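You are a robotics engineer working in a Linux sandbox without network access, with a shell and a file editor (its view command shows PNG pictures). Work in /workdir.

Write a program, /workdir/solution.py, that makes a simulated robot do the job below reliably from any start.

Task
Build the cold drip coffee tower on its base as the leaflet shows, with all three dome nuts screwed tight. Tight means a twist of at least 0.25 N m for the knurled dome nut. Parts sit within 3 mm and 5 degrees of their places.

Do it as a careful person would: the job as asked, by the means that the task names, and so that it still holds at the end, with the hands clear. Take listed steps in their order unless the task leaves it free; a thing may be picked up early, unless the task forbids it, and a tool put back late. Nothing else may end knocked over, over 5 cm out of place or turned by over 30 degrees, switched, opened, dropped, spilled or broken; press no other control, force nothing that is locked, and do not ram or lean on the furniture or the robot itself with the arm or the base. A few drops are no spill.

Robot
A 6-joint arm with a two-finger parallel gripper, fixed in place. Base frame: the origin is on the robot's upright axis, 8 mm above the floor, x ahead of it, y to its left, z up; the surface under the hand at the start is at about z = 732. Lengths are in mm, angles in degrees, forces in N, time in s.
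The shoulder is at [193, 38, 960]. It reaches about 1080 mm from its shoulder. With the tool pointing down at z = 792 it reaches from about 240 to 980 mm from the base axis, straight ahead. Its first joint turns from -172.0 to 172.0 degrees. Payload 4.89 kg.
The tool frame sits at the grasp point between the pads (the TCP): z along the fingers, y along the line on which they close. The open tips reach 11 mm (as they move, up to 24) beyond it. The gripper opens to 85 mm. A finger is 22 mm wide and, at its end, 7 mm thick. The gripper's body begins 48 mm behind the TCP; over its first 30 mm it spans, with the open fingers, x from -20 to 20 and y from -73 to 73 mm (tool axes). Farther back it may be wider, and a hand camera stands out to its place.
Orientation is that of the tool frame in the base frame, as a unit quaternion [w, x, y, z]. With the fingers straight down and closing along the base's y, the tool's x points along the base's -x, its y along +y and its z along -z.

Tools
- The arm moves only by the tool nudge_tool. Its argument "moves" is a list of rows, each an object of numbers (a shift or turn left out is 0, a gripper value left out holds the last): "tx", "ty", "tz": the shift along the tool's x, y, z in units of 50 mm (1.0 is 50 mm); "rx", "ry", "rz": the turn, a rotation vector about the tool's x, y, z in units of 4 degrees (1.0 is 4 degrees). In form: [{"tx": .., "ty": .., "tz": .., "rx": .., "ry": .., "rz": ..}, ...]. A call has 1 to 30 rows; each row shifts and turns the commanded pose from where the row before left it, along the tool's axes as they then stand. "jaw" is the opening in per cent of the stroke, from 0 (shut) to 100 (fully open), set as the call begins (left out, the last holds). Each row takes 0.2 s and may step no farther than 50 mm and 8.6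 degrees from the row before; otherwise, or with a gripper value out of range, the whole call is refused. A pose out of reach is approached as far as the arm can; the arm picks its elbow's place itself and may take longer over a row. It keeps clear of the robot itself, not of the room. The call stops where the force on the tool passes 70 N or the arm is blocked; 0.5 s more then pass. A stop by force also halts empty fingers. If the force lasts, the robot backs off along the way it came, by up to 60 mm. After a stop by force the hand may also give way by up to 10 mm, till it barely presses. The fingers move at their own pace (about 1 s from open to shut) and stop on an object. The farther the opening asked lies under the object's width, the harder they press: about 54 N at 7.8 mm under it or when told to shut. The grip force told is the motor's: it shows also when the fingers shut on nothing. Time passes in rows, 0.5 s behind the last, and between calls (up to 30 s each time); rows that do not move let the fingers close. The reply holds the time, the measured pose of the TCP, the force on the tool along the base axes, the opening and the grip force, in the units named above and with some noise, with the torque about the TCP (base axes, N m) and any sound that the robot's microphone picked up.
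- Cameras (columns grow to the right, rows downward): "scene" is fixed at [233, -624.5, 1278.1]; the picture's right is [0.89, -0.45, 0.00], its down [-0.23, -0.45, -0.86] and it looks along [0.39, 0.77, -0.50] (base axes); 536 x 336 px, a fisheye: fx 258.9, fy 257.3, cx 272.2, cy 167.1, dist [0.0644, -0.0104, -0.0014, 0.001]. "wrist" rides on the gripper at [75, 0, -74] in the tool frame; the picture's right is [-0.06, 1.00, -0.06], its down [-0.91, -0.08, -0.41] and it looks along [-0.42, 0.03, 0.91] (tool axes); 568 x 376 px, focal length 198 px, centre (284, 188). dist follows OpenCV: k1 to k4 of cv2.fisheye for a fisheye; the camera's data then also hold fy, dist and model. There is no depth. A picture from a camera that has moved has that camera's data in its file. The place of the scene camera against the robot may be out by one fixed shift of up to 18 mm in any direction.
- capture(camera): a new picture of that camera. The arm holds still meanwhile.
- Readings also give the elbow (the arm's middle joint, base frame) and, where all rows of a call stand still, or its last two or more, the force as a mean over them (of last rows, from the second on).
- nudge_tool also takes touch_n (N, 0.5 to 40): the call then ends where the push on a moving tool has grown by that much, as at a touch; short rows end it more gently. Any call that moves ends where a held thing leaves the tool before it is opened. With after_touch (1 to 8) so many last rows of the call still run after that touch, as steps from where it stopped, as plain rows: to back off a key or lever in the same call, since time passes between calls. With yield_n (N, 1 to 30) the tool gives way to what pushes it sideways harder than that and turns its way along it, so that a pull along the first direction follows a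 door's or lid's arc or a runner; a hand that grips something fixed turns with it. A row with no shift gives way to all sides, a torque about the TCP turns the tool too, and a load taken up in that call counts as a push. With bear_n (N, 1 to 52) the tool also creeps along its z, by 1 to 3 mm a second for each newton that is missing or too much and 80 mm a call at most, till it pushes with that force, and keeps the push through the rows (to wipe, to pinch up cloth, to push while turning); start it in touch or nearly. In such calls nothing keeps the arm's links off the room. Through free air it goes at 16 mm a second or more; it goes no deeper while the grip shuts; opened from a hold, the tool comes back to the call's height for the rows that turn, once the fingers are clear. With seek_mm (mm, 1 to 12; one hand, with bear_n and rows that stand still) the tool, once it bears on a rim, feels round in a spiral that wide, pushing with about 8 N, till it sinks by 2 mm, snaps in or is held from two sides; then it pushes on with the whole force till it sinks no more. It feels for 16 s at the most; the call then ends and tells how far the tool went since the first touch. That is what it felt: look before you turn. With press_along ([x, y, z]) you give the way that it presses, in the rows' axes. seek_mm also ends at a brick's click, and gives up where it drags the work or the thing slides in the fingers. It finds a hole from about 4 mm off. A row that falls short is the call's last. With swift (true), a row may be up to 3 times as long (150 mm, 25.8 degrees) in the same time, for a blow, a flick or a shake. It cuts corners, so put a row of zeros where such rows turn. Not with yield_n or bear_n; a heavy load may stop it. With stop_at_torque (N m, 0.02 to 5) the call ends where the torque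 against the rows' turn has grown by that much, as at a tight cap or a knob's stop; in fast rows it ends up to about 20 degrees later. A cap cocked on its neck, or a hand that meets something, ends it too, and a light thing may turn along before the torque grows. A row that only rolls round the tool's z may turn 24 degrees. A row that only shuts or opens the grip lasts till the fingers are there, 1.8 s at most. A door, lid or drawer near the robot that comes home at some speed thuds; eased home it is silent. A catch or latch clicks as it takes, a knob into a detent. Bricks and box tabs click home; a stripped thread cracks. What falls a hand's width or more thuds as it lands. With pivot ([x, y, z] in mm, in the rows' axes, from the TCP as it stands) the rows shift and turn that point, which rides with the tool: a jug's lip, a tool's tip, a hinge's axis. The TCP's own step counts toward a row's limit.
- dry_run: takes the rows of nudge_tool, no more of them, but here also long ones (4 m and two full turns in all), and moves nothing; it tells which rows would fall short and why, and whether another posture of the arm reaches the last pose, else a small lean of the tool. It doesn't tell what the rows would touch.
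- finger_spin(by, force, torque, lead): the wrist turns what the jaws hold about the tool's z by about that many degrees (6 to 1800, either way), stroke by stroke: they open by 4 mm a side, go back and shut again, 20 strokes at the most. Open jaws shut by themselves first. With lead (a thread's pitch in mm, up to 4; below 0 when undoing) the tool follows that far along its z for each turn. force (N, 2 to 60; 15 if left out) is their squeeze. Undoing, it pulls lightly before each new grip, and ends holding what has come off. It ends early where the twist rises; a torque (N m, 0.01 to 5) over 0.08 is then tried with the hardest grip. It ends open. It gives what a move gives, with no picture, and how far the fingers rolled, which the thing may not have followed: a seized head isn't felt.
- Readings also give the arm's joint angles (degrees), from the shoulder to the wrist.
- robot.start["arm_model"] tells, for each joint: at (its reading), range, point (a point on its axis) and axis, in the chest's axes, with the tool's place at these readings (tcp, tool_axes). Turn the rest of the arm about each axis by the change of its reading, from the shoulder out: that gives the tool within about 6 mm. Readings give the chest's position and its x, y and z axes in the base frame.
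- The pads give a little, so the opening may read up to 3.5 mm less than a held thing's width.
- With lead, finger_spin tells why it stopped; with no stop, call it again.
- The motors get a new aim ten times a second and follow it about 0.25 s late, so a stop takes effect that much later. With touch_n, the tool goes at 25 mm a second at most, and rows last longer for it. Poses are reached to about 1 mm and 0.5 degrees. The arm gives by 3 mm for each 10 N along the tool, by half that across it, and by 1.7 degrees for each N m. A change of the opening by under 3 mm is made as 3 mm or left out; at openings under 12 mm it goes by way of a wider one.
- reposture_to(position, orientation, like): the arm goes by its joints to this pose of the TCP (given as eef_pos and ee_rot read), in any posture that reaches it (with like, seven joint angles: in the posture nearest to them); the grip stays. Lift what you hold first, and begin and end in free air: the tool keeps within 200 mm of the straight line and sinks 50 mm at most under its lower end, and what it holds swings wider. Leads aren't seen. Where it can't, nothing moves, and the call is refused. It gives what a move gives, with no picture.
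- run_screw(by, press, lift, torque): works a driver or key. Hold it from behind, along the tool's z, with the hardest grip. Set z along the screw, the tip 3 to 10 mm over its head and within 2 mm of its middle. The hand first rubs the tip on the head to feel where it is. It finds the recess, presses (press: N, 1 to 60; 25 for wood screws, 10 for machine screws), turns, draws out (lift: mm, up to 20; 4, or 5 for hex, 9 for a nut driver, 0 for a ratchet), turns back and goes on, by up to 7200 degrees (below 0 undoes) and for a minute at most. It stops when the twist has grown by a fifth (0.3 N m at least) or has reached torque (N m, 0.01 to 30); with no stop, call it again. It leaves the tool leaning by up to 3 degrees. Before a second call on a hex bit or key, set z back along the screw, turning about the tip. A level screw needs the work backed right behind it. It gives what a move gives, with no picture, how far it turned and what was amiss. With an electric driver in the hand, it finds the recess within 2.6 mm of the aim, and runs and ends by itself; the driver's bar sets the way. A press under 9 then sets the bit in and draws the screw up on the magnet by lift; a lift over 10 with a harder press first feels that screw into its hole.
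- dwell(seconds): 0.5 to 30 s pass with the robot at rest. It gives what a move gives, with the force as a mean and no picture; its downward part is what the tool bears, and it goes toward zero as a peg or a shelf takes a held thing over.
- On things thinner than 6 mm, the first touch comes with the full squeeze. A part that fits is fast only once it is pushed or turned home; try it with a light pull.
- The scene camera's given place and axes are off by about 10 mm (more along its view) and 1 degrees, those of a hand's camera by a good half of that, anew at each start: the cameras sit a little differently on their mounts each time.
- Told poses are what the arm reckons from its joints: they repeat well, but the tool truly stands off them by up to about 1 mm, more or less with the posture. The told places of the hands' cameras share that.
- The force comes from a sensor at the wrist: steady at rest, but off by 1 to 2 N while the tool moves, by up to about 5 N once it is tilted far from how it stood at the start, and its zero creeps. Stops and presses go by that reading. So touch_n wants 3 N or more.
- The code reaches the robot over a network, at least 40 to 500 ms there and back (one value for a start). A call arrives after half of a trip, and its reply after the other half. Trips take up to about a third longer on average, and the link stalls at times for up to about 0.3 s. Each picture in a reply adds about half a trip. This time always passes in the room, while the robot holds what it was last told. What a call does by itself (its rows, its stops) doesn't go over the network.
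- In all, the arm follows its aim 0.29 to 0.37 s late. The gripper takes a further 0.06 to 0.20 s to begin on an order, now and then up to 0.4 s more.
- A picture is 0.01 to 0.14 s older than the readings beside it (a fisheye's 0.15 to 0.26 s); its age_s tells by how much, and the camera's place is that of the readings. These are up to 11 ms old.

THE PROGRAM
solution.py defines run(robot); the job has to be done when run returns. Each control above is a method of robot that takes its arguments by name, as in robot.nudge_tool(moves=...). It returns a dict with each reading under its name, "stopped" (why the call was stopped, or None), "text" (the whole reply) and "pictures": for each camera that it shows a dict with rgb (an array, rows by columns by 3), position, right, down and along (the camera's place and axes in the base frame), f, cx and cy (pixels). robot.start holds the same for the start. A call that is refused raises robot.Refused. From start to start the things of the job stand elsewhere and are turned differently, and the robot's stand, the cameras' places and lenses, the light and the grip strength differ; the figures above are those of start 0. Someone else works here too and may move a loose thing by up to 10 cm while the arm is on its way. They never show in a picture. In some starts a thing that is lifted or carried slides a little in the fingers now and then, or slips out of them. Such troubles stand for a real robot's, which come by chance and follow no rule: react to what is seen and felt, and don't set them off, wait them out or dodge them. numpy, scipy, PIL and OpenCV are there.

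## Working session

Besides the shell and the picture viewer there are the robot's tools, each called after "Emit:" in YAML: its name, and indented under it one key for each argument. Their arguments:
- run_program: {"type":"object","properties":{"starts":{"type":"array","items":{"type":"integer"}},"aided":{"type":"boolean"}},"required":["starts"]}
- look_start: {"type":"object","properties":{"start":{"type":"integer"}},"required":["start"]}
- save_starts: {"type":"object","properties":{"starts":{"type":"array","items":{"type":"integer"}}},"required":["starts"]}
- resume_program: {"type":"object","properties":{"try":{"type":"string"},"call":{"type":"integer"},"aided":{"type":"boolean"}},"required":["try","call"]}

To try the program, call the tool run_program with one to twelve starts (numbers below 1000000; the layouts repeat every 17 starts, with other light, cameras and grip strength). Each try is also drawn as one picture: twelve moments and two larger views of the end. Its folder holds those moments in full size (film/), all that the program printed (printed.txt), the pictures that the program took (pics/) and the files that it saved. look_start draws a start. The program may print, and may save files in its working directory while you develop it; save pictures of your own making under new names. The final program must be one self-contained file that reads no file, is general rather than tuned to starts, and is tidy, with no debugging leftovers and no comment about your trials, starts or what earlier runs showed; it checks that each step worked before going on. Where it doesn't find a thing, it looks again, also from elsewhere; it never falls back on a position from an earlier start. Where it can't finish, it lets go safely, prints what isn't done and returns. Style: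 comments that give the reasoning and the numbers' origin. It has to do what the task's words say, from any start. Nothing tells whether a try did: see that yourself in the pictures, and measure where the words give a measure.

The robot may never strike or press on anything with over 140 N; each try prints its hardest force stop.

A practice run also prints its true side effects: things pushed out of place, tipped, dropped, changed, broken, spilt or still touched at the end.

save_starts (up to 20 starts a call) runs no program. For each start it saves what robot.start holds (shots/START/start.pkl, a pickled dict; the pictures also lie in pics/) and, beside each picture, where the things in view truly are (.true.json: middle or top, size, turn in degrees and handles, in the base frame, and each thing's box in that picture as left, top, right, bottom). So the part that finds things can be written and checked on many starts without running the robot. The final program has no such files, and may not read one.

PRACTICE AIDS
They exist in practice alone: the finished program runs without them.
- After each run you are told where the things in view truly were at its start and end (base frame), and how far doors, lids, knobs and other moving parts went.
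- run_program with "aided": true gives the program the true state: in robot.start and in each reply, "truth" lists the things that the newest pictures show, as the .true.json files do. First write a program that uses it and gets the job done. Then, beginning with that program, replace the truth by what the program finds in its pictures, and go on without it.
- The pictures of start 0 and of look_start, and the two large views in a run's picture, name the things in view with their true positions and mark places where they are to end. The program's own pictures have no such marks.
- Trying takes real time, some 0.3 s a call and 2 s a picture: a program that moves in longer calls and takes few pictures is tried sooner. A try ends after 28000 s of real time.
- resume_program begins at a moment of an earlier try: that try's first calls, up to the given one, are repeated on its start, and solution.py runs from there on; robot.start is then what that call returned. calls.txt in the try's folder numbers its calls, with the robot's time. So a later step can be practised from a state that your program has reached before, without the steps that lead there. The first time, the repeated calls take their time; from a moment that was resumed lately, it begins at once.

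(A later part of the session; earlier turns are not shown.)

```bash
cd /workdir && sed -n 290,530p src/d_job.py
```

```text
                self.rods = np.array(sorted(ROD_CIRCLE * SPOKES, reverse=True,
                                            key=lambda rod: apart(base.outward(rod), self.arm.shoulder)))
                self.base = base
                self.bench_tone = np.median(tones(base, views, 100, 0), (0, 1))
                self.grey_tone = np.median(tones(base, views, 48, 12), (0, 1))
                return views
        raise Setback("the base is not to be seen")

    def survey(self, spread):
        """Finds the base, and returns pictures of all that lies round it."""
        if self.base is None:
            return self.find_base()
        views = self.bench_views(self.base.place, spread) + self.base_views(self.base.place)
        if not self.recheck_base(views[-8:], 200):
            raise Setback("the base is no longer to be seen")
        return views

    def merit(self, body, views):
        """How well the body's edges match, less what speaks against its material."""
        views = best_views(views, body.middle, 8)
        # In one or two views, there are chance matches.
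        merit = match(body, views, others=[self.base] + self.built)[0] * min(len(views) / 3, 1)
        r, z, bounds = MATERIALS[body.shape]
        seen = tones(body, views, r, z)
        if len(seen) and body.lean < 45:
            tone = np.median(seen, (0, 1))
            red, green, blue = tone - self.grey_tone
            looks = np.array([(tone - self.bench_tone).mean(), red - green, green - blue,
                              np.median(seen.mean(2).std(1))])
            merit -= np.abs(looks - np.clip(looks, *np.transpose(bounds))) @ [0.5, 2, 1, 2]
        # A kit lies round its own base; the neighbours' parts begin some 350 mm off.
        return merit - max(apart(body.place, self.base.place) - 350, 0) / 1000

    def standing(self, shape, chart):
        """Bodies at the places where that shape's rims show best."""
        bench, scale, found = self.base.place[2], self.base.scale, []
        rims = scale * shape.rims[(shape.rims[:, 3] > 2) & (shape.rims[:, 2] > 4)
                                  & ~shape.rims[:, :2].any(1)]
        rims[:, 3] = bench + 3 * np.round(rims[:, 3] / 3)  # so that shapes share their fields
        for x, y in chart.peaks(chart.rings(rims), 24, 12):
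            body = Body(shape, (x, y, bench), np.eye(3), scale)
            near = best_views(chart.views, body.middle, 8)
            if len(near) < 2:
                continue
            if not shape.round:
                body = max((body.moved(by=a * UP) for a in range(0, 120, 2)),
                           key=lambda b: match(b, near[:3])[0])
            found.append(slide(body, near, 2, 1)[0])
        return found

    def lying(self, shape, views):
        """For each patch of the bench, the fallen bodies that match best there."""
        found = []
        for x, y in itertools.product(range(-420, 421, 60), repeat=2):
            patch = self.base.place + [x, y, 0]
            near = best_views(views, patch, 4)
            if not 0 < np.hypot(x, y) < 430 or len(near) < 2 or apart(patch, self.arm.shoulder) > 1090:
                continue
            for lean, _, _ in FALLEN[shape]:
                trials = [slide(resting(shape, patch, self.base.scale, lean, bearing), near, 30, 2)
                          for bearing in range(0, 360 if lean < 180 else 1, 10)]
                found += [fit(body, near, (2, 2, 0, 0, 0, 5, 0))
                          for body, _ in sorted(trials, key=lambda trial: -trial[1])[:3]]
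        return found

    def find_parts(self, views, wanted):
        """Adds to the loose parts those of the wanted shapes that are missing there."""
        chart = Chart(views, self.base.place, 560, 2.0)

        def rated(bodies, least):
            # A lost part is not where the same was to be seen before, or was looked for in vain.
            merits = [(self.merit(body, views), body) for body in bodies]
            return [(merit - 0.5 * match(body, best_views(self.first_views, body.middle, 8))[0]
                     - 0.2 * sum(b.shape is body.shape and np.linalg.norm(b.place - body.place) < 8
                                 for b in self.rejected), body)
                    for merit, body in merits if merit > least and self.has_room(body)]

        # The plainest parts claim their places first, the faint glass last.
        for shape in (SHELF, PILLAR, LID, FILTER, SPREADER, CYLINDER, NUT, VESSEL, FLASK):
            missing = wanted.count(shape) - sum(b.shape is shape for b in self.loose)
            if missing <= 0:
                continue
            least = 0.18 if shape in (FLASK, VESSEL) else 0.42
            found = rated(self.standing(shape, chart), least)
            if self.first_views:
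                found += rated(self.lying(shape, views), 0.6 * least)
            for _, body in sorted(found, key=lambda f: -f[0]):
                if missing > 0 and self.has_room(body):
                    self.loose.append(body)
                    missing -= 1
        self.find_strangers(views)
        if not self.first_views:
            self.first_views, self.first_found = views, list(self.loose)

    def has_room(self, body):
        return apart(body.middle, self.base.place) > BASE.radius * body.scale and all(
            apart(body.middle, b.middle) > min(b.shape.radius, 36) + 8 for b in self.loose)

    def find_strangers(self, views):
        """Posts over all spots that stand above the bench and belong to no part of the kit."""
        spots = np.vstack([room_spots(views), self.strangers[:, [0, 1, 3]]])
        spots = spots[(spots[:, 2] > self.base.place[2] + 10) & (spots[:, 2] < self.base.place[2] + 265)]
        for body in [self.base] + self.loose:
            extent = body.shape.radius if body.lean < 45 else max(body.shape.radius, body.shape.height / 2)
            spots = spots[np.hypot(*(spots - body.middle).T[:2]) > extent * body.scale + 25]
        cells = {tuple(spot[:2] // 25): spot for spot in spots[np.argsort(spots[:, 2])]}
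        self.strangers = np.array([(x, y, 10, z) for x, y, z in cells.values()]).reshape(-1, 4)

    def built_on(self, base):
        return [carried(b, (self.base.place, self.base.axes), (base.place, base.axes))
                for b in self.built]

    def recheck_base(self, views, span=0):
        """Follows the base, which stands loose, to where these views show it, if they do, up to
        span away. This also takes out the arm's own error in the posture that it works in."""
        held = [self.in_hand()] if self.held else []

        def showing(base):
            tower = [base] + self.built_on(base) + held
            return np.mean([match(b, views, others=[o for o in tower if o is not b])[0]
                            for b in tower[:len(tower) - len(held)] if not b.shape.round])

        starts = [self.base]
        if span:
            chart, k = Chart(views, self.base.place, span + 90, 1.5), self.base.scale
            plate = chart.rings(np.array([[0, 0, 80 * k, self.base.place[2] + z * k] for z in (0, 10.5)]))
            for place in chart.peaks(plate, 2, 8):
                shift = np.r_[place - self.base.place[:2], 0]
                starts.append(max((self.base.moved(shift, a * UP) for a in range(-60, 60, 2)), key=showing))
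        fits = [fit(start, views, (2, 2, 0.7, 0.1, 0.1, 1, 0), self.built_on(start) + held,
                    about=start.outward(150 * UP), widths=(3, 2, 1.5, 1, 1)) for start in starts]
        base = max(fits, key=showing)
        if showing(base) < 0.38:
            return False
        self.base, self.built = base, self.built_on(base)
        return True

    # ---- planning ----

    def rods_without(self, shape):
        """The places, in the base's frame, of the rods that bear no such part yet."""
        return self.rods[LEAFLET_ORDER[:len(self.built)].count(shape):]

    def goal(self):
        """The next part at its place on the tower, and how far above that it meets the tower."""
        step = len(self.built)
        shape, (entry, seat) = LEAFLET_ORDER[step], SEATS[step]
        place = self.base.outward(seat * UP)
        if shape in (PILLAR, NUT):
            place = self.base.outward(self.rods_without(shape)[0] + seat * UP)
        elif shape not in (FLASK, SHELF):
            bearer = {CYLINDER: 1, FILTER: 2, SPREADER: 2, VESSEL: 8, LID: 12}[shape]
            place[:2] = self.built[bearer].place[:2]
        axes = turn(bearing_of(self.base.axes[:, 0]) * UP)
        return Body(shape, place, axes, self.base.scale), (entry - seat) * self.base.scale

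    def grips(self, body, way, tilt):
        band = BANDS[body.shape][way]
        if body.lean > 45:
            _, width, z = min(FALLEN[body.shape], key=lambda rest: abs(rest[0] - body.lean))
            return [Grip(body, (width, -7, 7), bearing_of(body.axes[:, 1]) + side, tilt, z * UP)
                    for side in range(-90, 270, 180 if body.lean < 170 else 15)]
        if body.shape.round:
            return [Grip(body, band, self.arm.bearing(body.place) + side, tilt)
                    for side in range(-165, 166, 5)]
        # The shelf is taken by its ring between two arms, or by an eye along its arm; at more
        # than 22 degrees askew, a pad would meet an arm.
        grips = []
        for spoke, skew, side in itertools.product(SPOKES, (0, -8, 8, -15, 15, -22, 22), (0, 180)):
            heading = bearing_of(body.axes @ spoke) + skew + side + (0 if way else 90)
            spot = ROD_CIRCLE * spoke if way else -27.9 * turn(skew * UP) @ spoke
            grips.append(Grip(body, band, heading, tilt, spot, skew))
        return grips

    def grip_cost(self, pose, opening, lift, posts):
        """Smaller for a pose with more room and less twist; infinite if it can't be had."""
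        arm, bench, lowest = self.arm, self.base.place[2], lowest_point(pose, opening)
        tilt = np.degrees(np.arccos(np.clip(-pose[1][2, 2], -1, 1)))
        if lowest < bench or tilt > 73:
            return np.inf
        spare = min(arm.spare(*pose), arm.spare(*raised(pose, lift)))
        if spare < 2 or not arm.reaches(*pose, 2) or arm.links(*pose)[:, 2].min() < bench + 70:
            return np.inf
        room = self.clearance(pose, opening, posts[posts[:, 3] > lowest - 0.2])
        if room < 1.5:
            return np.inf
        return (60 / min(room, 15) + 45 / min(spare, 20) + abs(arm.roll(*pose) - 8) / 60
                + max(tilt - 45, 0) / 3)

    def takes(self, body, way, tilt, posts):
        """The grips of one kind that can be had, with their costs, the best first."""
        takes = [(self.grip_cost(g.pose, g.width + 16, 50, posts) + (g.skew / 15) ** 4, g)
                 for g in self.grips(body, way, tilt)]
        return sorted((t for t in takes if t[0] < np.inf), key=lambda t: t[0])

    def plan(self, body, goals, lift):
        """The best grip that serves both to take the body and to set it down as one of the
        goals: (cost, grip, the hand's heading there)."""
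        posts, best = self.posts(but=body), (np.inf, None, None)
        for way, tilt in itertools.product(range(len(BANDS[body.shape])), TILTS):
            # Leaning pads meet the shelf's ring with their corners, and it rolls between them.
            handicap = 8 * way + abs(tilt) / (1.4 if body.shape is SHELF and not way else 5)
            handicap += 10 * sum(abs(width - BANDS[body.shape][way][0] * body.scale) + abs(bad - tilt) / 10 < 1
                                 for width, bad in self.bad_grips)
            if handicap + 13 > best[0]:
                continue
            takes = self.takes(body, way, tilt, posts)[:1 if body.shape.round and body.lean < 45 else 8]
            for (cost, grip), goal in itertools.product(takes, goals):
                pose = pitching_pose(body, grip.pose, goal)
                cost += self.grip_cost(pose, grip.width + 8, lift, posts) + handicap
                if cost < best[0]:
                    best = (cost, grip, heading_of(pose[1]))
        return best

    def handy(self, body, base, loose):
        """Whether the hand gets well at a part, with the tower there and these parts about."""
        bodies = [base] + self.built_on(base) + [b for b in loose if b is not body]
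        posts = np.vstack([self.strangers] + [b.posts() for b in bodies])
        return any(cost < 20 for tilt in TILTS for way in range(len(BANDS[body.shape]))
                   for cost, _ in self.takes(body, way, tilt, posts))

    def free_places(self, body, lean, clear_of=()):
        """The body at that lean, turned every way, wherever the bench surely has room for it:
        where it is, and where a part about as large has been taken from. These places lie well
        away from the given bodies and stay handy, also if the last of those is the towed base."""
        shape, posts, goals = body.shape, self.posts(but=body), []
        base = [b for b in [self.base, *clear_of] if b.shape is BASE][-1]
        for old in [body] + [b for b in self.first_found if b.shape.radius > shape.radius - 6]:
            spot = np.r_[old.middle[:2], base.place[2]]
            if (all(apart(spot, b.place) > b.shape.radius + shape.radius + 40 for b in clear_of)
                    and self.handy(resting(shape, spot, body.scale), base, set(self.loose) - {body})):
                goals += [resting(shape, spot, body.scale, lean, a) for a in range(0, 360, 15)]
        return [g for g in goals if gap(g.posts()[:, :3] * [1, 1, 0], g.posts()[:, 2], posts) > 15]
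```

```bash
cd /workdir && cat src/e_work.py
```

```text
    # ---- looking closely ----

    def close_views(self, body, heading, tilt):
        """Two close pictures of a body: one from the side, then one at that heading."""
        top = np.r_[body.middle[:2], body.top]
        side = -80 * np.sign(wrap(heading - self.arm.bearing(top)) + 0.1)
        return [self.view_from(top + 20 * UP - 24 * tool[:, 2], tool)
                for tool in (hand(heading + side), hand(heading, tilt))]

    def locate(self, body, views, span):
        """The loose body where these views show it."""
        self.loose.remove(body)
        others = [b for b in [self.base] + self.built + self.loose if apart(b.place, body.place) < 200]
        turns = range(0, 360, 4) if 45 < body.lean < 170 and len(views) > 1 else [0]
        found = max((slide(body.moved(by=a * UP, about=body.middle), views, span, 0.75, others)
                     for a in turns), key=lambda trial: trial[1])[0]
        spin = 0 if body.shape.round and body.lean < 45 else 3
        found = fit(found, views, (2, 2, 0.5, 0, 0, spin, 0), others)
        if not plainly_seen(found, views, others):
            self.rejected.append(body)
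            raise Setback(f"the {body.shape.name} is not where it was seen")
        self.loose.insert(0, found)
        return found

    def on_tower(self, heading=None, tilt=15):
        """The next part, if it is seen upright at or over its place."""
        goal, lift = self.goal()
        heading = self.arm.bearing(goal.place) if heading is None else heading
        views = self.close_views(goal.moved(12 * UP), heading, tilt)
        if not self.recheck_base(views, 110):
            raise Setback("the base is no longer where it was")
        goal, others = self.goal()[0], [self.base] + self.built
        rises = np.arange(-1, min(lift, 30), 0.5)
        scores = match(goal, views, rises[:, None] * UP, others) - 0.08 * (rises > 1.5)
        body = goal.moved(rises[scores.argmax()] * UP)
        body = fit(body, views, (1, 1, 1, 0.5, 0.5, 0 if body.shape.round else 1, 0), others)
        in_line = apart(body.place, goal.place) < 2.5 and body.lean < 4
        return body if in_line and plainly_seen(body, views, others) else None

    def height_left(self, part):
        return part.place[2] - self.goal()[0].place[2]

    def check_hold(self, view):
        """Follows the held part if it has slid down, swung or turned between the pads."""
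        arm, body = self.arm, self.in_hand()
        if not self.holding():
            raise Setback(f"the {body.shape.name} has slipped out of the fingers")
        pads = arm.tcp + (tip_reach(arm.opening) - 5) * arm.tool[:, 2]
        frame, expected = hand(heading_of(arm.tool)), match(body, [view])[0]
        drops = np.arange(-8, body.top - pads[2] + 8, 0.5)[:, None] * -UP
        turns = [(0, swing, 0) for swing in range(-30, 31, 2)]
        if body.shape is SHELF and expected < 0.6:
            turns += itertools.product(range(-9, 10, 3), range(-9, 10, 3), range(-12, 13, 2))
        trials = []
        for angles in turns:
            turned = body.moved(by=frame @ angles, about=pads)
            scores = match(turned, [view], drops)
            trials.append((scores.max() - np.linalg.norm(angles) / 300, turned.moved(drops[scores.argmax()])))
        trials.sort(key=lambda trial: -trial[0])
        doubt = (0.5, 0.2, 1, 0.2, 1, 0, 0) if body.shape.round else (1, 0.5, 1, 1, 1, 1, 0)
        fits = [fit(start, [view], doubt, frame=frame, about=pads)
                for start in [body] + [trial[1] for trial in trials[:1 if body.shape.round else 6]]]
        # One picture tells less than those before the grip did, so it has to fit clearly better.
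        scores = [expected] + [match(b, [view])[0] - (0.08 if k else 0.06) for k, b in enumerate(fits)]
        self.held = (([body] + fits)[np.argmax(scores)], arm.pose)

    # ---- taking and setting down ----

    def holding(self):
        return self.held is not None and self.arm.opening > 3

    def reach_for(self, body, pose):
        """Brings the open fingers down round a body."""
        depth = body.top + 8 - lowest_point(pose, self.arm.opening)
        self.travel(self.arm.drawn_in(*raised(pose, depth), 1))
        if self.arm.feel(pose, 5):
            raise Setback(f"something is in the way of the {body.shape.name}")

    def take(self, planned, grip):
        """Lifts a part, unless a close look shows it so that this grip won't do; tells which."""
        arm = self.arm
        arm.jaws(grip.width + 16)
        body = self.locate(planned, self.close_views(planned, grip.heading, grip.tilt), 9)
        pose = carried_pose(grip.pose, planned, body)
        if self.grip_cost(pose, grip.width + 15, 30, self.posts(but=body)) == np.inf:
            return False
        self.reach_for(body, pose)
        # A last look: the part may have been moved while the hand came down.
        self.vacated = self.locate(body, [arm.look()], 1.5)
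        arm.settle(*pose)
        arm.jaws(0)
        if not -4 < arm.opening - grip.width < 2:
            raise Setback(f"the fingers missed the {body.shape.name}")
        self.loose.remove(self.vacated)
        # The pads have pushed it to their middle; it still stands on the bench.
        across = arm.tool[:, 1]
        body = body.moved(across * (across @ (arm.tcp - pose[0])))
        view = arm.look()
        if not body.shape.round:
            body = max((slide(body.moved(by=a * UP), [view], 4, 1) for a in range(-8, 9, 2)),
                       key=lambda found: found[1])[0]
        body = fit(body, [view], (0.3, 0.3, 0, 0, 0, 0, 0) if body.shape.round else (1, 1, 0, 0, 0, 2, 0))
        self.held = (body, arm.pose)
        arm.go(arm.drawn_in(*raised(arm.pose, 30), 1), 6)
        self.check_hold(arm.look())
        return True

    def line_up(self, heading):
        """Sees the held part and the base in one picture; returns the pose that seats it."""
        view = self.arm.look()
        self.check_hold(view)
        if not (self.recheck_base([view]) or self.recheck_base([view], 110)):
            raise Setback("the base is no longer where it was")
        return setting_pose(*self.held, self.goal()[0], heading)

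    def lower(self, seat, lift, force=5):
        """Feels down towards a seat, slowest where contact is due; returns the height left."""
        arm = self.arm
        for height, step in ((lift - 5, 1.2), (4, 4), (-3 - 0.4 * force, 1)):
            if seat[0][2] + height < arm.tcp[2] and arm.feel(raised(seat, height), step, force):
                break
        return arm.tcp[2] - seat[0][2]

    def put(self, grip, heading):
        """Carries the held part to the tower and lowers it till it bears; tells whether it
        did so at the height of its seat."""
        arm = self.arm
        goal, lift = self.goal()
        over_rods = self.base.top - goal.place[2]
        seat = setting_pose(*self.held, goal, heading)
        self.travel(arm.drawn_in(*raised(seat, max(lift, over_rods) + 25), 1))
        seat = self.line_up(heading)
        self.travel(raised(seat, lift + 10))
        for aside in [np.zeros(3)] * 2 + list(1.3 * level(np.arange(0, 360, 60.0))):
            seat = self.line_up(heading)
            arm.settle(seat[0] + aside + (lift + 4) * UP, seat[1])
            left = self.lower((seat[0] + aside, seat[1]), lift)
            for force in (5, 12, 25, 40):
                if not 1.5 < left < max(lift - 7, 4) or goal.shape is NUT or not self.holding():
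                    break
                # It is past the entry, but rubs on the way or is a push fit near its seat.
                seat = self.line_up(heading)
                arm.go(raised(seat, arm.tcp[2] - seat[0][2] + 1))
                left = self.lower(seat, lift, force if left < 20 else min(force, 12))
            # A nut slips only over the plain end of its stud, which is 5 mm long.
            if left < max(lift - (3 if goal.shape is NUT else 7), 4) or not self.holding():
                return abs(left) < 2 and self.holding()
            arm.go(raised(arm.pose, 10), 6)
        self.bad_grips.append((grip.width, grip.tilt))
        raise Setback(f"the {goal.shape.name} does not go in")

    def let_go(self, body, slack=9):
        arm = self.arm
        if arm.opening > 3:
            arm.jaws(arm.opening + slack)
        self.held = None
        rise = max(body.top + 10 - lowest_point(arm.pose, arm.opening), 10)
        arm.go(arm.drawn_in(*raised(arm.pose, rise), 1), 12)

    def set_down(self, goals):
        """Puts the held part on the bench, as the handiest of these bodies near its old place."""
        posts = self.posts()
        goal = min(goals, key=lambda g: apart(g.middle, self.vacated.middle) / 50
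                   + self.grip_cost(pitching_pose(*self.held, g), self.arm.opening + 12, 30, posts))
        self.travel(raised(pitching_pose(*self.held, goal), 25))
        self.check_hold(self.arm.look())
        self.lower(pitching_pose(*self.held, goal), 25, 4)
        self.let_go(goal, 12)
        if 5 < goal.lean < 70:
            goal = resting(goal.shape, np.r_[goal.place[:2], self.base.place[2]], goal.scale)
        self.loose.append(goal)
        self.vacated = None

    def set_aside(self, body, clear_of=()):
        """Stands a part at a free place, or gets it as far up as one grip can: the hand pitches
        by 115 degrees at most, and less among other things. From a lean of 65, a flat part
        drops on its foot; a tall one is laid where the next grip can stand it up."""
        shape, posts = body.shape, self.posts(but=body)
        flat = [a for a in (25, 45, 65) if shape.height < shape.radius]
        for lean in [0] + [a for a in flat + [rest[0] for rest in FALLEN[shape]] if a < min(body.lean + 1, 179)]:
            goals = [goal for goal in self.free_places(body, lean, clear_of) if lean < 70 or any(
                grip.tool[:2, 2] @ goal.axes[:2, 2] < 0
                for tilt in (45, -45) for _, grip in self.takes(goal, 0, tilt, posts))]
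            grip = self.plan(body, goals, 30)[1]
            if grip is not None:
                if self.take(body, grip):
                    self.set_down(goals)
                return
        self.loose.remove(body)
        self.rejected.append(body)
        raise Setback(f"the {shape.name} can't be taken where it is")

    # ---- drawing the tower near ----

    def spare_for_nuts(self, base):
        """How much farther an upright hand could reach, over the farthest bare rod."""
        return min((self.arm.spare(at, hand(0))
                    for at in base.outward(self.rods_without(NUT) + (ROD_TOP + 50) * UP)), default=np.inf)

    def towing_ways(self, rod, grip, posts):
        """Free ways to tow the tower by a rod till the nuts are in reach: (cost, the base at
        every 4 mm). The plate's far rim trails behind that rod like a cart's axle."""
        radius = BASE.radius * self.base.scale
        least = min(gap(self.base.place[None], radius, posts), 8)
        for way in -4 * level(self.arm.bearing(self.base.place) + np.arange(-90, 91, 10)):
            path, room = [self.base], 40
            while len(path) < 60 and room >= least:
                base, hitch = path[-1], path[-1].outward(rod)
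                if len(path) % 3 == 0:
                    hold = self.grip_cost(carried_pose(grip.pose, self.base, base), grip.width + 24, 160, posts)
                    if hold == np.inf:
                        break
                    if self.spare_for_nuts(base) > 12:
                        yield len(path) + 200 / max(room, 1) + hold, path[:]
                shaft = (hitch - base.place) / (ROD_CIRCLE * base.scale)
                if shaft @ way < 0:
                    break  # pushed, it would jack-knife
                swing = np.degrees(np.cross(shaft, way)[2] / (ROD_CIRCLE * base.scale + radius))
                path.append(base.moved(way, swing * UP, about=hitch))
                room = min(room, gap(path[-1].place[None], radius, posts))

    def plan_tow(self, aside):
        """The best way to tow the tower, with that part out of the way: (how many parts it shuts
        in, the grip, the path). The rod is held low down, as a pull at its top tips the tower."""
        plans, loose = [], [b for b in self.loose if b is not aside]
        posts = np.vstack([self.strangers] + [b.posts() for b in loose])
        for rod in self.rods:
            inward = bearing_of(self.base.place - self.base.outward(rod))
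            grips = [Grip(self.base, SLEEVE, inward + skew + 180 * (tilt < 0), tilt, rod)
                     for skew in (-20, 0, 20) for tilt in (45, 52, -60)]
            costs = [self.grip_cost(g.pose, g.width + 24, 160, self.posts(but=aside)) for g in grips]
            plans += [(costs[k] + cost, grips[k], path) for k in np.argsort(costs)[:3] if costs[k] < np.inf
                      for cost, path in self.towing_ways(rod, grips[k], posts)]
        best, tried = (np.inf, None, None), []
        for _, grip, path in sorted(plans, key=lambda plan: plan[0]):
            if best[0] and len(tried) < 40 and all(apart(path[-1].place, end) > 15 for end in tried):
                tried.append(path[-1].place)
                shut_in = sum(not self.handy(b, path[-1], loose) for b in loose)
                best = min(best, (shut_in, grip, path), key=lambda plan: plan[0])
        return best

    def tow(self, grip, path):
        arm = self.arm
        arm.jaws(grip.width + 24)
        self.reach_for(self.base, grip.pose)
        arm.jaws(0)
        if abs(arm.opening - grip.width) > 4:
            self.let_go(self.base, 24)
            raise Setback("the fingers missed the rod")
        # A slight lift keeps the near rim from digging in.
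        poses = [raised(carried_pose(grip.pose, self.base, base), 1.5) for base in path]
        arm.follow(poses + [raised(poses[-1], -1.5)], touch_n=25)
        reached = path[np.argmin([apart(tcp, arm.tcp) for tcp, _ in poses])]
        self.base, self.built = reached, self.built_on(reached)
        self.let_go(self.base, 24)
        if not self.recheck_base(self.close_views(self.base, arm.bearing(self.base.place), 15), 70):
            raise Setback("the base is not where it was drawn")

    def draw_near(self):
        """Tows the tower to a handier place, or first sets aside a part that hinders that."""
        best = (np.inf, None, None, None)
        for aside in [None] + sorted(self.loose, key=lambda b: apart(b.place, self.base.place))[:4]:
            if best[0] and (aside is None or self.handy(aside, self.base, self.loose)):
                best = min(best, (*self.plan_tow(aside), aside), key=lambda plan: plan[0])
        _, grip, path, aside = best
        if grip is None:
            raise Setback("there is no room to draw the tower near")
        if aside is None:
            self.tow(grip, path)
        else:
            self.set_aside(aside, path)

    def make_way(self, body):
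        """Helps a part that can't be brought to the tower as it is: stands it up or elsewhere,
        or moves the neighbour or the tower that keeps the hand off it."""
        if self.handy(body, self.base, self.loose):
            return self.set_aside(body, [body] if body.lean < 45 else [])
        for other in sorted(self.loose, key=lambda b: apart(b.place, body.place))[1:4]:
            rest = [b for b in self.loose if b is not other]
            if self.handy(body, self.base, rest) and self.handy(other, self.base, rest):
                return self.set_aside(other, [body])
        if self.handy(body, self.base.moved(-400 * UP), self.loose):
            return self.draw_near()
        return self.set_aside(body, [body])

    # ---- the nuts ----

    def grip_nut(self):
        """Shuts on a nut with about 50 N, if the gripper has them: more makes the tower chatter.
        The force grows evenly, from an opening 2 mm over the nut's width on."""
        arm, width = self.arm, BANDS[NUT][0][0] * self.base.scale
        arm.jaws(max(width - self.bite, 12))
        if abs(arm.opening - width) > 4:
            raise Setback("the fingers have lost the nut")
        force = max(arm.reply["gripper_force"], 10)
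        self.bite = np.clip((self.bite + 2) * np.sqrt(50 / force) - 2, 3, 12)
        return force

    def release_nut(self, tcp, side):
        """Takes the load off, since the fingers would jump as they open, and goes to a new hold."""
        arm = self.arm
        for _ in range(3):
            if abs(arm.reply["force"][2]) > 5:
                arm.twirl(arm.aim[0] + 0.35 * arm.reply["force"][2] * UP, arm.side, 8, loaded=True)
        arm.twirl(tcp, side, 22, opening=BANDS[NUT][0][0] * self.base.scale + 9)
        if np.linalg.norm(arm.tcp - tcp) > 1.2:
            arm.settle(tcp, arm.aim[1])

    def screw_down(self, nut):
        """Runs a nut from where it stands on its rod down to the shelf, and tightens it;
        returns the twist that it has borne."""
        arm, height, twists = self.arm, max(self.height_left(nut), 0), [0]
        first, last = 140, -160  # what the last joint allows, with some to spare
        grip = Grip(nut, BANDS[NUT][0], arm.bearing(nut.place) + first, 0)
        seat = grip.tcp - (height - 2.5) * UP  # the tips stay 4.5 mm over the shelf
        arm.jaws(grip.width + 9)
        self.reach_for(nut, (seat + height * UP, grip.tool))
        for _ in range(int((height + 2) / PITCH * 360 / (first - last)) + 5):
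            # On the last turn the hand bears down (2.5 N a millimetre), so that the base stays
            # put, and goes slowly, as the stop comes 0.3 s late. A free nut takes 0.04 N m.
            force, lower = self.grip_nut(), max(height - PITCH * (first - last) / 360, 0)
            press, pace = (0, 22) if lower > 1 else (min(force, 50) / 10, 6)
            if press:
                arm.twirl(seat + (height - press) * UP, first, 8, loaded=True)
            snug = arm.twirl(seat + (lower - press) * UP, last, pace, loaded=True, stop_at_torque=0.12)
            height = max(height - PITCH * (first - arm.side) / 360, 0)
            if snug:
                twists.append(self.tighten(seat + height * UP))
                if max(twists) >= TIGHT or sum(twist > 0.15 for twist in twists) == 3:
                    break
            self.release_nut(seat + height * UP, first)
        self.release_nut(seat + height * UP, arm.side)
        return max(twists)

    def tighten(self, tcp):
        """Turns a nut on in steps of 4 degrees, each worth some 0.08 N m; returns the greatest
        twist that showed in two readings running."""
        arm, twists = self.arm, [0, 0]
        # The knurl has twelve flats, on which the pads hold twice as well as on its corners.
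        self.release_nut(tcp, arm.side + 30 * np.ceil(max(-60 - arm.side, 0) / 30))
        zero = arm.reply["wrist_torque"][2]
        push, press, stalls = min(0.6 * self.grip_nut() - 12, 14), 0, 0
        height, flats = arm.tcp[2], arm.opening
        for step in range(20):
            press = np.clip(press + 0.35 * (push - arm.reply["force"][2]), 0, max(push, 0) / 2)
            arm.twirl(tcp - press * UP, arm.side - 4 * (step > 0), 8, loaded=True)
            twists.append(arm.reply["wrist_torque"][2] - zero)
            if step > 4 and max(twists[-4:]) < 0.1:
                return 0  # it still runs freely
            # The loose base may turn along from 0.2 N m on, unless the hand bears down on it.
            # But what the pads spend on bearing down, they lack for the twist.
            slid, flats = height - arm.tcp[2], min(flats, arm.opening)
            if slid > 1.2 or arm.opening > flats + 0.3:
                push = max(push - 5, 0)
            elif 0.13 < twists[-1] < twists[-2] + 0.05:
                push, stalls = min(push + 10, 48), stalls + 1
            if min(twists[-2:]) >= TIGHT or slid > 3 or stalls > 6:
                break
        return max(map(min, twists, twists[1:]))

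    # ---- step by step ----

    def fit_part(self):
        """Takes the next part to its place; returns it as it is found there."""
        for _ in range(6):
            goal, lift = self.goal()
            choice = [b for b in self.loose if b.shape is goal.shape]
            if not choice:
                raise Setback(f"no {goal.shape.name} is to be seen")
            if goal.shape is NUT and self.spare_for_nuts(self.base) < 7:
                self.draw_near()
                continue
            choice = [b for b in choice if apart(b.place, goal.place) < 5] or choice
            goals = [goal.moved(by=a * UP) for a in range(0, 360, 10 if goal.shape.round else 120)]
            plans = [(*self.plan(body, goals if body.lean < 45 else [], lift + 12), body) for body in choice]
            _, grip, heading, body = min(plans, key=lambda plan: plan[0])
            if grip is None:
                self.make_way(body)
            elif self.take(body, grip):
                felt = self.put(grip, heading)
                self.let_go(self.in_hand())
                if felt and goal.shape is FILTER:
                    return self.goal()[0]  # behind the cylinder's glass it hardly shows
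                return self.on_tower(heading, grip.tilt)
        raise Setback(f"the {goal.shape.name} can't be brought to the tower")

    def add_part(self, part=None):
        """The leaflet's next step; its part may be on the tower already."""
        shape = LEAFLET_ORDER[len(self.built)]
        if part is not None and shape is not NUT and self.height_left(part) > 2.2:
            self.loose.append(part)
            part = None
        part, twist = part or self.fit_part(), TIGHT
        if part is not None and shape is NUT:
            twist = self.screw_down(part)
            self.let_go(part)
            part = self.on_tower()
        if part is None or abs(self.height_left(part)) > 2.2 or twist < 0.15:
            raise Setback(f"the {shape.name} does not sit in its place")
        if twist < 0.28:
            self.doubts.append(f"a dome nut could be tightened to {twist:.2f} N m only")
        self.built.append(part)
        self.vacated, self.bad_grips = None, []

    def take_stock(self, spread):
        """Looks at everything anew; returns the next part if it has got onto the tower."""
        views = self.survey(spread)
        part = None if self.vacated is None else self.on_tower()
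        self.find_parts(views, LEAFLET_ORDER[len(self.built) + (part is not None):])
        return part

    def back_off(self):
        """Frees the hand after a setback, and draws it up."""
        if self.holding():
            self.set_down([self.vacated] + self.free_places(self.vacated, self.vacated.lean))
        self.held = None
        if self.arm.opening > 3 and self.arm.reply["gripper_force"] > 5:
            self.arm.jaws(self.arm.opening + 9)
        if self.base:
            self.arm.go(self.lookout(raised(self.arm.pose, 60)), 12)


def run(robot):
    job, setbacks = Job(robot), []
    while len(job.built) < len(LEAFLET_ORDER) and setbacks.count(len(job.built)) < 6 and len(setbacks) < 16:
        try:
            job.back_off()
            # Each new look at the same step is from other places.
            part = job.take_stock((1, 1, 1.3, 0.7, 1.5, 1.15)[setbacks.count(len(job.built))])
            job.add_part(part)
            while len(job.built) < len(LEAFLET_ORDER):
                job.add_part()
        except (Setback, robot.Refused) as setback:
            print("Setback:", setback)
            setbacks.append(len(job.built))
    try:
        job.back_off()
    except (Setback, robot.Refused) as setback:
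        job.doubts.append(f"the hand is not clear ({setback})")
    undone = job.doubts + [f"the {shape.name} is not built in" for shape in LEAFLET_ORDER[len(job.built):]]
    print("Not done: " + "; ".join(undone) if undone else "The tower is built.")
```

```bash
cd /workdir && cat src/z_dev.py traces.py; cat off.py; cat ed.py; cat lg.sh; cat mk.py
```

```text
# ======================= development wrapper =======================
import pickle, time, traceback, base64, zlib
np.set_printoptions(suppress=True, linewidth=220, precision=2)
_SH = {s.name: s for s in LEAFLET_ORDER + [BASE]}
_TN = {FLASK: 'drip flask', SHELF: 'tower shelf', CYLINDER: 'coffee cylinder', FILTER: 'ceramic filter', SPREADER: 'drip spreader',
       PILLAR: 'tower pillar', NUT: 'knurled dome nut', VESSEL: 'water vessel', LID: 'tower lid', BASE: 'tower base'}
class _D: calls = 0; pics = []; lines = []; job = None; truth = None; clock = 0; marks = {}; depth = 0
def _log(*a):
    _D.lines.append('[c%d p%d t%.0f] ' % (_D.calls, len(_D.pics) - 1, _D.clock) + ' '.join(str(x) for x in a))
def _pack(x):
    if isinstance(x, Body): return ('BODY', x.shape.name, x.place.tolist(), x.axes.tolist(), float(x.scale))
    if isinstance(x, np.ndarray): return ('ARR', x.tolist(), x.shape)
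    if isinstance(x, (list, tuple)): return type(x)(_pack(y) for y in x)
    if isinstance(x, np.generic): return x.item()
    return x if isinstance(x, (int, float, str, bool, type(None))) else None
def _unpack(x):
    if isinstance(x, tuple) and x and isinstance(x[0], str):
        if x[0] == 'BODY': return Body(_SH[x[1]], *x[2:])
        if x[0] == 'ARR': return np.array(x[1]).reshape(x[2])
    if isinstance(x, (list, tuple)): return type(x)(_unpack(y) for y in x)
    return x
def _state():
    j = _D.job
    d = {k: _pack(v) for k, v in vars(j).items() if k != 'arm'}
    d['mount'] = _pack(j.arm.mount.error)
    return d
def _true(b):
    best = None
    for o in _D.truth or []:
        if o['name'] == _TN[b.shape] and 'centre' in o:
            c = np.r_[o['centre'][:2], o['foot_top_z'][0]]
            if b.shape is SHELF: c = c - 16.5 * b.scale * level(o['yaw'] + 90.)
            if best is None or np.linalg.norm(c - b.place) < np.linalg.norm(best[0] - b.place): best = (c, o)
    return '' if best is None else ' err%s tilt%s' % ((b.place - best[0]).round(1), best[1].get('tilt'))
def _show(x):
    if isinstance(x, Body): return '%s@%s lean%.1f%s%s' % (x.shape.name, x.place.round(2), x.lean, '' if x.shape.round else ' yaw%.2f' % bearing_of(x.axes[:, 0]), _true(x))
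    if isinstance(x, Grip): return 'grip(h%.0f t%.0f w%.1f)' % (heading_of(x.tool), x.tilt, x.width)
    if isinstance(x, View): return 'view'
    if isinstance(x, np.ndarray) and x.shape == (3, 3): return 'R(h%.0f t%.0f)' % (heading_of(x), np.degrees(np.arccos(np.clip(-x[2, 2], -1, 1))))
    if isinstance(x, (list, tuple)): return '(' + ', '.join(_show(y) for y in x) + ')' if len(x) < 5 else '(%d)' % len(x)
    if isinstance(x, (float, np.floating)): return '%.2f' % x
    return str(x)
class _Robot:
    def __init__(s, r): s.r = r; s.start = r.start; s.Refused = r.Refused
    def __getattr__(s, name):
        f = getattr(s.r, name)
        def call(**kw):
            _D.calls += 1
            r = f(**kw)
            _D.clock = r.get('clock', _D.clock)
            if name == 'capture':
                a = _D.job.arm; p = dict(r['pictures'][kw['camera']]); _D.truth = r.get('truth')
                p.update(tcp=a.tcp.copy(), R=a.tool.copy(), opening=a.opening, truth=r.get('truth'), call=_D.calls, state=_state())
                _D.pics.append(p)
            else:
                o = {k: (len(v) if k == 'moves' else np.round(np.asarray(v, float), 2)) for k, v in kw.items()}
                _log('    .', name, ' '.join('%s=%s' % kv for kv in o.items()), '->', r.get('eef_pos'), 'F', r.get('force'), 'T', r.get('wrist_torque'), 'o', r.get('opening'), r.get('gripper_force'), (r.get('stopped') or '')[:110],
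                     {k: v for k, v in r.items() if not k.startswith('stopped') and k not in ('stopped', 'text', 'clock', 'eef_pos', 'ee_rot', 'force', 'wrist_torque', 'opening', 'gripper_force', 'joint angles', 'elbow', 'chest position', 'chest axes', 'pictures', 'truth', 'mean force', "joints allow a turn about the tool's z of")} or '',
                     repr(r['text'][:600]) if name not in ('nudge_tool', 'dwell') or 'seek_mm' in kw else '')
            return r
        return call
def _trace(name, after=None, args=True):
    if not hasattr(Job, name): return
    f = getattr(Job, name)
    def g(self, *a, **k):
        if name in ('add_part', 'screw_down', 'tighten', 'put'):
            _D.marks[_D.calls] = _state(); _log('MARK', name, _D.calls, 'built', len(self.built))
        try:
            r = f(self, *a, **k)
        except Setback as e:
            _log('!!', name, 'Setback:', e); raise
        _log(name, _show(list(a)) if args else '', '=>', _show(r), after(self, a, r) if after else '')
        return r
    setattr(Job, name, g)
#TRACES
_init = Job.__init__
_RESUME = None
def _init2(self, robot):
    _init(self, robot); _D.job = self
    if _RESUME:
        d = pickle.loads(base64.b64decode(_RESUME))
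        self.arm.mount.error = _unpack(d.pop('mount')); self.arm.mount.known = True
        for k, v in d.items(): setattr(self, k, _unpack(v))
Job.__init__ = _init2
_run = run
#EXTRA
def run(robot):
    t = time.time(); c = time.process_time()
    try:
        _run(_Robot(robot))
    except Exception:
        print(traceback.format_exc()[-200:]); _log(traceback.format_exc())
    open('log.txt', 'w').write('\n'.join(_D.lines) + '\n')
    for p in _D.pics: p['rgb'] = None
    pickle.dump(_D.pics, open('meta.pkl', 'wb')); pickle.dump(_D.marks, open('marks.pkl', 'wb'))
    print('built', len(_D.job.built), 'calls', _D.calls, 'pics', len(_D.pics), 'clock %.0f real %.0f cpu %.0f' % (_D.clock, time.time() - t, time.process_time() - c))
_trace('survey', lambda j, a, r: '\n  base ' + _show(j.base) + ' k%.3f mount %s' % (j.base.scale, j.arm.mount.error))
_trace('find_parts', lambda j, a, r: ''.join('\n  ' + _show(b) for b in j.loose), False)
_trace('plan', args=False)
_trace('locate', args=False)
_trace('take', lambda j, a, r: _show(a[1]), False)
_trace('check_hold', lambda j, a, r: _show(j.in_hand()) + ' m%.2f' % match(j.in_hand(), [a[0]])[0] + ' intool %s' % ((j.in_hand().place - j.arm.tcp) @ j.arm.tool).round(1), False)
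_trace('recheck_base', lambda j, a, r: _show(j.base) + ' m%.2f' % match(j.base, a[0], others=j.built + ([j.in_hand()] if j.held else []))[0], False)
_trace('lower', args=False)
_trace('on_tower', lambda j, a, r: ' rel %s off %s' % (j.base.inward(r.place), r.place - j.goal()[0].place) if r else '', False)
for _n in ('put', 'add_part', 'set_down', 'back_off', 'tighten', 'plan_tow', 'screw_down', 'tow', 'lying'): _trace(_n, args=False)
for _n in ('make_way', 'set_aside'): _trace(_n)
_ps = plainly_seen
def plainly_seen(body, views, others):
    _log('seen?', _show(body), 'm%.2f' % match(body, views, others=others)[0]); return _ps(body, views, others)
import pickle,glob,time,sys,os
import numpy as np
np.set_printoptions(suppress=True,linewidth=200,precision=2)
open('/workdir/tmp/core.py','w').write(''.join(open(f).read() for f in sorted(glob.glob('/workdir/src/[a-y]_*.py'))));exec(compile(open('/workdir/tmp/core.py').read(),'/workdir/tmp/core.py','exec'))
from mont import mont
NAMES={'drip flask':FLASK,'tower shelf':SHELF,'coffee cylinder':CYLINDER,'ceramic filter':FILTER,'drip spreader':SPREADER,'tower pillar':PILLAR,'knurled dome nut':NUT,'water vessel':VESSEL,'tower lid':LID,'tower base':BASE}
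def loadviews(d,error=None):
    v=pickle.load(open(d+'/views.pkl','rb'));m=Mount()
    if error is not None: m.error=error;m.known=True
    return [View(p,m,p['tcp'],p['R'],p['opening']) for p in v if 'fy' not in p],v
def draw(view,bodies,K=3,crop=None,others=()):
    im=cv2.resize(view.rgb,None,fx=K,fy=K,interpolation=cv2.INTER_CUBIC)
    for b in bodies:
        for u in view.pixels(view.edges_of(b,others)[0]): cv2.circle(im,tuple(((u+.5)*K).astype(int)),0 if K<3 else 1,(0,255,0),-1)
    c,_=cv2.findContours(cv2.resize(view.free.astype(np.uint8),None,fx=K,fy=K,interpolation=0),cv2.RETR_LIST,cv2.CHAIN_APPROX_NONE);cv2.drawContours(im,c,-1,(255,0,0))
    if crop:
        u=np.clip((view.pixels(bodies[0].middle)*K).astype(int),crop*K,np.array(im.shape[1::-1])-crop*K);im=im[u[1]-crop*K:u[1]+crop*K,u[0]-crop*K:u[0]+crop*K]
    return im
from PIL import Image
_SH={s.name:s for s in LEAFLET_ORDER+[BASE]}
def unpack(x):
    if isinstance(x, tuple) and x and isinstance(x[0], str):
        if x[0] == 'BODY': return Body(_SH[x[1]], *x[2:])
        if x[0] == 'ARR': return np.array(x[1]).reshape(x[2])
    if isinstance(x, (list, tuple)): return type(x)(unpack(y) for y in x)
    return x
class Fake:
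    start=pickle.load(open('/workdir/shots/0/start.pkl','rb'))
class Run:
    def __init__(s,name):
        s.d=sorted(glob.glob('/workdir/runs/'+name+'*'),key=len)[0];s.meta=pickle.load(open(s.d+'/meta.pkl','rb'))
        s.mount=Mount();s.mount.error=unpack(s.meta[-1]['state']['mount']);s.mount.known=True
    def view(s,i):
        p=dict(s.meta[i]);p['rgb']=np.array(Image.open(sorted(glob.glob(s.d+'/pics/*_wrist.png'),key=lambda f:(len(f),f))[-len(s.meta):][i]).convert('RGB'))
        return View(p,s.mount,p['tcp'],p['R'],p['opening'])
    def job(s,i):
        j=Job(Fake());j.arm.mount=s.mount;p=s.meta[i]
        for k,v in p['state'].items():
            if k!='mount': setattr(j,k,unpack(v))
        j.arm.tcp,j.arm.tool,j.arm.opening=p['tcp'],p['R'],p['opening']
        return j
    def truth(s,i,name=''):
        return [o for o in s.meta[i]['truth'] or [] if name in o['name']]
def sub(f,a,b,n=1):
    s=open(f).read(); assert s.count(a)>=1,(f,a); open(f,'w').write(s.replace(a,b) if n==0 else s.replace(a,b,n))
def cut(f,a,b,new):
    s=open(f).read(); i=s.index(a); j=s.index(b,i) if b else len(s); open(f,'w').write(s[:i]+new+s[j:])
A,B,C,D,E='src/a_shapes.py','src/b_vision.py','src/c_arm.py','src/d_job.py','src/e_work.py'
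#!/bin/bash
# lg.sh RUN FROMCALL TOCALL [width]
awk -v a=$2 -v b=$3 '{c=substr($1,3)+0} /^\[c/{on=(c>=a&&c<=b)} on' /workdir/runs/$1/log.txt | sed 's/nudge_tool //; s/    \. //; s/=> None//; s/stop_at_torque/sat/; s/swift=0.0//; s/stopped in row \([0-9]*\): the torque.*/TORQ \1/; s/stopped in row \([0-9]*\): the force on the tool changed.*/TOUCH \1/; s/  */ /g; s/, / /g' | cut -c1-${4:-170}
#!/usr/bin/env python3
"""mk.py [final] | [resume RUN CALL] [extra FILE]"""
import sys,glob,pickle,base64
a=sys.argv[1:]
s=''.join(open(f).read() for f in sorted(glob.glob('/workdir/src/[a-y]_*.py')))
if 'final' not in a:
    d=open('/workdir/src/z_dev.py').read().replace('#TRACES',open('/workdir/traces.py').read())
    if 'resume' in a:
        i=a.index('resume');m=pickle.load(open(glob.glob('/workdir/runs/'+a[i+1]+'*')[0]+'/marks.pkl','rb'))
        d=d.replace('_RESUME = None','_RESUME = %r'%base64.b64encode(pickle.dumps(m[int(a[i+2])])).decode())
    if 'extra' in a: d=d.replace('#EXTRA',open(a[a.index('extra')+1]).read())
    s+=d
compile(s,'solution.py','exec')
open('/workdir/solution.py','w').write(s);print(len(s.splitlines()),'lines')
```

```bash
cd /workdir && grep -E "recheck_base|on_tower" runs/028_start21/log.txt | sed 's/  */ /g' | cut -c1-190 | awk 'NR%2==0 || /on_tower/' | head -70
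```

```text
[c59 p27 t147] recheck_base => True base@[962.74 25.95 733.22] lean0.0 yaw71.26 err[-0.3 0.9 0.2] tilt0 m0.77
[c68 p29 t166] on_tower => flask@[962.52 26.1 747.57] lean0.3 err[-0.5 1.1 0.6] tilt0 rel [ 0.2 0.01 14.19] off [0.05 0.2 0.19]
[c84 p36 t197] recheck_base => True base@[962.59 25.66 732.81] lean0.1 yaw70.94 err[-0.4 0.7 -0.2] tilt0 m0.62
[c95 p38 t225] on_tower => shelf@[962.07 25.41 840.33] lean0.3 yaw71.05 err[-0.5 1.2 -0.7] tilt0 rel [ -0.44 0.1 105.26] off [-0.24 -0.39 -0.44]
[c111 p45 t255] recheck_base => True base@[962.53 26.14 733.23] lean0.1 yaw71.25 err[-0.5 1.1 0.2] tilt0 m0.64
[c121 p47 t277] on_tower => coffee cylinder@[963.08 26.02 817.89] lean0.1 err[ 0.1 0. -0.1] tilt0 rel [ 0.17 -0.32 83.46] off [ 0.57 0.46 -0.55]
[c137 p54 t306] recheck_base => True base@[962.46 25.94 733.25] lean0.1 yaw71.52 err[-0.5 0.9 0.3] tilt0 m0.63
[c159 p61 t351] recheck_base => True base@[962.52 26.21 733.04] lean0.2 yaw71.43 err[-0.5 1.2 0. ] tilt0 m0.63
[c169 p63 t371] on_tower => drip spreader@[962.93 26.06 868.86] lean0.2 err[-0.1 0.1 -0.1] tilt0 rel [ 0.38 -0.25 133.51] off [ 0.07 0.13 -0.49]
[c187 p70 t408] recheck_base => True base@[962.29 26.25 733.29] lean0.0 yaw70.91 err[-0.7 1.3 0.3] tilt0 m0.61
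[c196 p72 t420] recheck_base => True base@[962.4 26.18 733.1 ] lean0.0 yaw70.86 err[-0.6 1.2 0.1] tilt0 m0.65
[c205 p74 t444] on_tower => pillar@[1005.93 -24.91 852.8 ] lean0.1 err[-0.1 0.1 -0.2] tilt0 rel [-33.51 -56.73 117.67] off [-0.58 -0.35 -0.03]
[c221 p81 t476] recheck_base => True base@[962.16 25.92 733.3 ] lean0.0 yaw71.36 err[-0.8 0.9 0.3] tilt0 m0.66
[c228 p83 t487] recheck_base => True base@[962.08 25.96 733.26] lean0.1 yaw71.65 err[-0.9 -0. 0.3] tilt0 m0.73
[c237 p85 t510] on_tower => pillar@[982.1 90.85 852.38] lean0.2 err[ 0.1 0.9 -0.6] tilt0 rel [ 66. 0.22 117.37] off [-0.22 0.07 -0.34]
[c253 p92 t539] recheck_base => True base@[962.08 27.5 732.94] lean0.1 yaw72.70 err[ 0.1 1.5 -0.1] tilt0 m0.62
[c264 p94 t564] on_tower => pillar@[896.73 12.07 852.86] lean0.2 err[-0.3 0.1 -0.1] tilt0 rel [-33.41 56.84 117.83] off [ 0.18 -0.49 0.13]
[c354 p135 t763] recheck_base => True base@[961.82 27.15 732.89] lean0.1 yaw72.34 err[-0.2 1.1 -0.1] tilt0 m0.59
[c359 p137 t780] on_tower => None 
[c375 p144 t822] recheck_base => True base@[962.51 27.09 732.68] lean0.1 yaw72.13 err[ 0.5 1.1 -0.3] tilt0 m0.70
[c385 p146 t843] on_tower => shelf@[962.5 26.55 913.46] lean0.1 yaw72.05 err[-0.3 0.1 -0.5] tilt0 rel [ -0.33 -0.41 177.84] off [ 0.29 -0.45 0.15]
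[c411 p154 t912] recheck_base => True base@[874.65 -7.55 733.54] lean0.1 yaw84.63 err[-0.4 0.4 0.5] tilt0 m0.56
[c422 p157 t930] recheck_base => True base@[875. -7.43 733.61] lean0.1 yaw84.76 err[0. 0.6 0.6] tilt0 m0.54
[c422 p157 t930] on_tower => dome nut@[929.66 -46.3 934.01] lean0.1 err[-0.3 0.7 0. ] tilt0 rel [-32.77 -57.08 197.55] off [-0.06 0.22 7.97]
[c468 p159 t1061] recheck_base => True base@[874.74 -7.62 733.29] lean0.1 yaw84.87 err[-0.3 0.4 0.3] tilt0 m0.47
[c468 p159 t1061] on_tower => dome nut@[929.69 -46.28 926.21] lean0.1 err[-0.3 0.7 0.2] tilt0 rel [-32.77 -57.22 190.19] off [0.09 0.23 0.49]
[c482 p165 t1089] recheck_base => True base@[874.21 -7.26 733.29] lean0.1 yaw84.61 err[-0.8 0.7 0.3] tilt0 m0.63
[c494 p168 t1110] recheck_base => True base@[874.22 -7.09 733.41] lean0.1 yaw84.52 err[-0.8 0.9 0.4] tilt0 m0.62
[c494 p168 t1110] on_tower => dome nut@[880.81 59.61 934.83] lean0.1 err[-0.2 0.6 0.8] tilt0 rel [ 66.32 0.18 198.37] off [-0.14 0.33 8.8 ]
[c535 p170 t1230] recheck_base => True base@[874.15 -6.99 733.25] lean0.2 yaw84.50 err[-0.9 1. 0.2] tilt0 m0.67
[c535 p170 t1230] on_tower => dome nut@[880.79 59.54 926.24] lean0.0 err[-0.2 0.5 0.2] tilt0 rel [ 66.26 0.2 190.03] off [-0.18 0.28 0.34]
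[c576 p189 t1316] recheck_base => True base@[874.53 -7.1 732.87] lean0.2 yaw84.36 err[-0.5 0.9 -0.1] tilt0 m0.59
[c595 p196 t1378] recheck_base => True base@[873.77 -7.04 732.61] lean0.2 yaw85.13 err[-1.2 1. -0.4] tilt0 m0.80
[c603 p198 t1393] on_tower => dome nut@[813.01 -35.82 935. ] lean0.1 err[0. 0.2 1. ] tilt0 rel [-32.59 57.44 199.79] off [-0.24 0.41 10.24]
[c648 p200 t1516] on_tower => dome nut@[813.33 -35.76 927.05] lean0.1 err[0.3 0.2 1. ] tilt0 rel [-32.87 57.24 192.24] off [-0.07 0.13 2.57]
[c688 p219 t1611] recheck_base => True base@[873.91 -7.06 731.48] lean0.2 yaw84.93 err[-0.1 0.9 -1.5] tilt0 m0.63
[c688 p219 t1611] on_tower => dome nut@[813.48 -35.7 926.64] lean0.1 err[0.5 0.3 0.6] tilt0 rel [-32.76 57.36 192.25] off [-0.18 0.25 2.59]
[c707 p221 t1659] recheck_base => True base@[873.91 -7.05 731.47] lean0.3 yaw84.81 err[-0.1 1. -1.5] tilt0 m0.64
[c707 p221 t1659] on_tower => dome nut@[813.34 -35.55 926.65] lean0.1 err[0.3 0.4 0.6] tilt0 rel [-32.7 57.48 192.26] off [-0.29 0.32 2.6 ]
[c742 p238 t1724] recheck_base => True base@[874.23 -7.11 731.35] lean0.3 yaw84.46 err[ 0.2 0.9 -1.6] tilt0 m0.57
[c747 p240 t1746] on_tower => dome nut@[813.62 -35.73 927.24] lean0.1 err[0.6 0.3 1.2] tilt0 rel [-33.08 57.54 193.12] off [-0.38 -0.05 3.47]
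[c766 p242 t1794] on_tower => dome nut@[813.64 -35.53 926.15] lean0.0 err[0.6 0.5 0.1] tilt0 rel [-32.62 57.53 192.19] off [-0.33 0.41 2.53]
[c806 p261 t1892] recheck_base => True base@[873.61 -7.21 731.32] lean0.3 yaw84.94 err[-0.4 0.8 -1.7] tilt0 m0.64
[c806 p261 t1892] on_tower => dome nut@[813.33 -35.58 926.59] lean0.1 err[0.3 0.4 0.6] tilt0 rel [-32.49 57.66 192.22] off [-0.45 0.56 2.56]
[c825 p263 t1939] recheck_base => True base@[873.93 -7.35 731.2 ] lean0.3 yaw84.69 err[-0.1 0.7 -1.8] tilt0 m0.65
[c825 p263 t1939] on_tower => dome nut@[813.46 -35.78 926.24] lean0.1 err[0.5 0.2 0.2] tilt0 rel [-32.75 57.67 192.02] off [-0.48 0.3 2.36]
[c860 p280 t2010] recheck_base => True base@[874.1 -7.14 731.35] lean0.4 yaw84.40 err[ 0.1 0.9 -1.7] tilt0 m0.56
[c865 p282 t2032] on_tower => dome nut@[813.37 -35.46 926.33] lean0.1 err[0.4 0.5 0.3] tilt0 rel [-32.67 57.83 192.02] off [-0.63 0.39 2.36]
[c885 p284 t2081] on_tower => dome nut@[813.48 -35.77 926.64] lean0.1 err[0.5 0.2 0.6] tilt0 rel [-32.55 57.92 192.3 ] off [-0.72 0.51 2.64]
```

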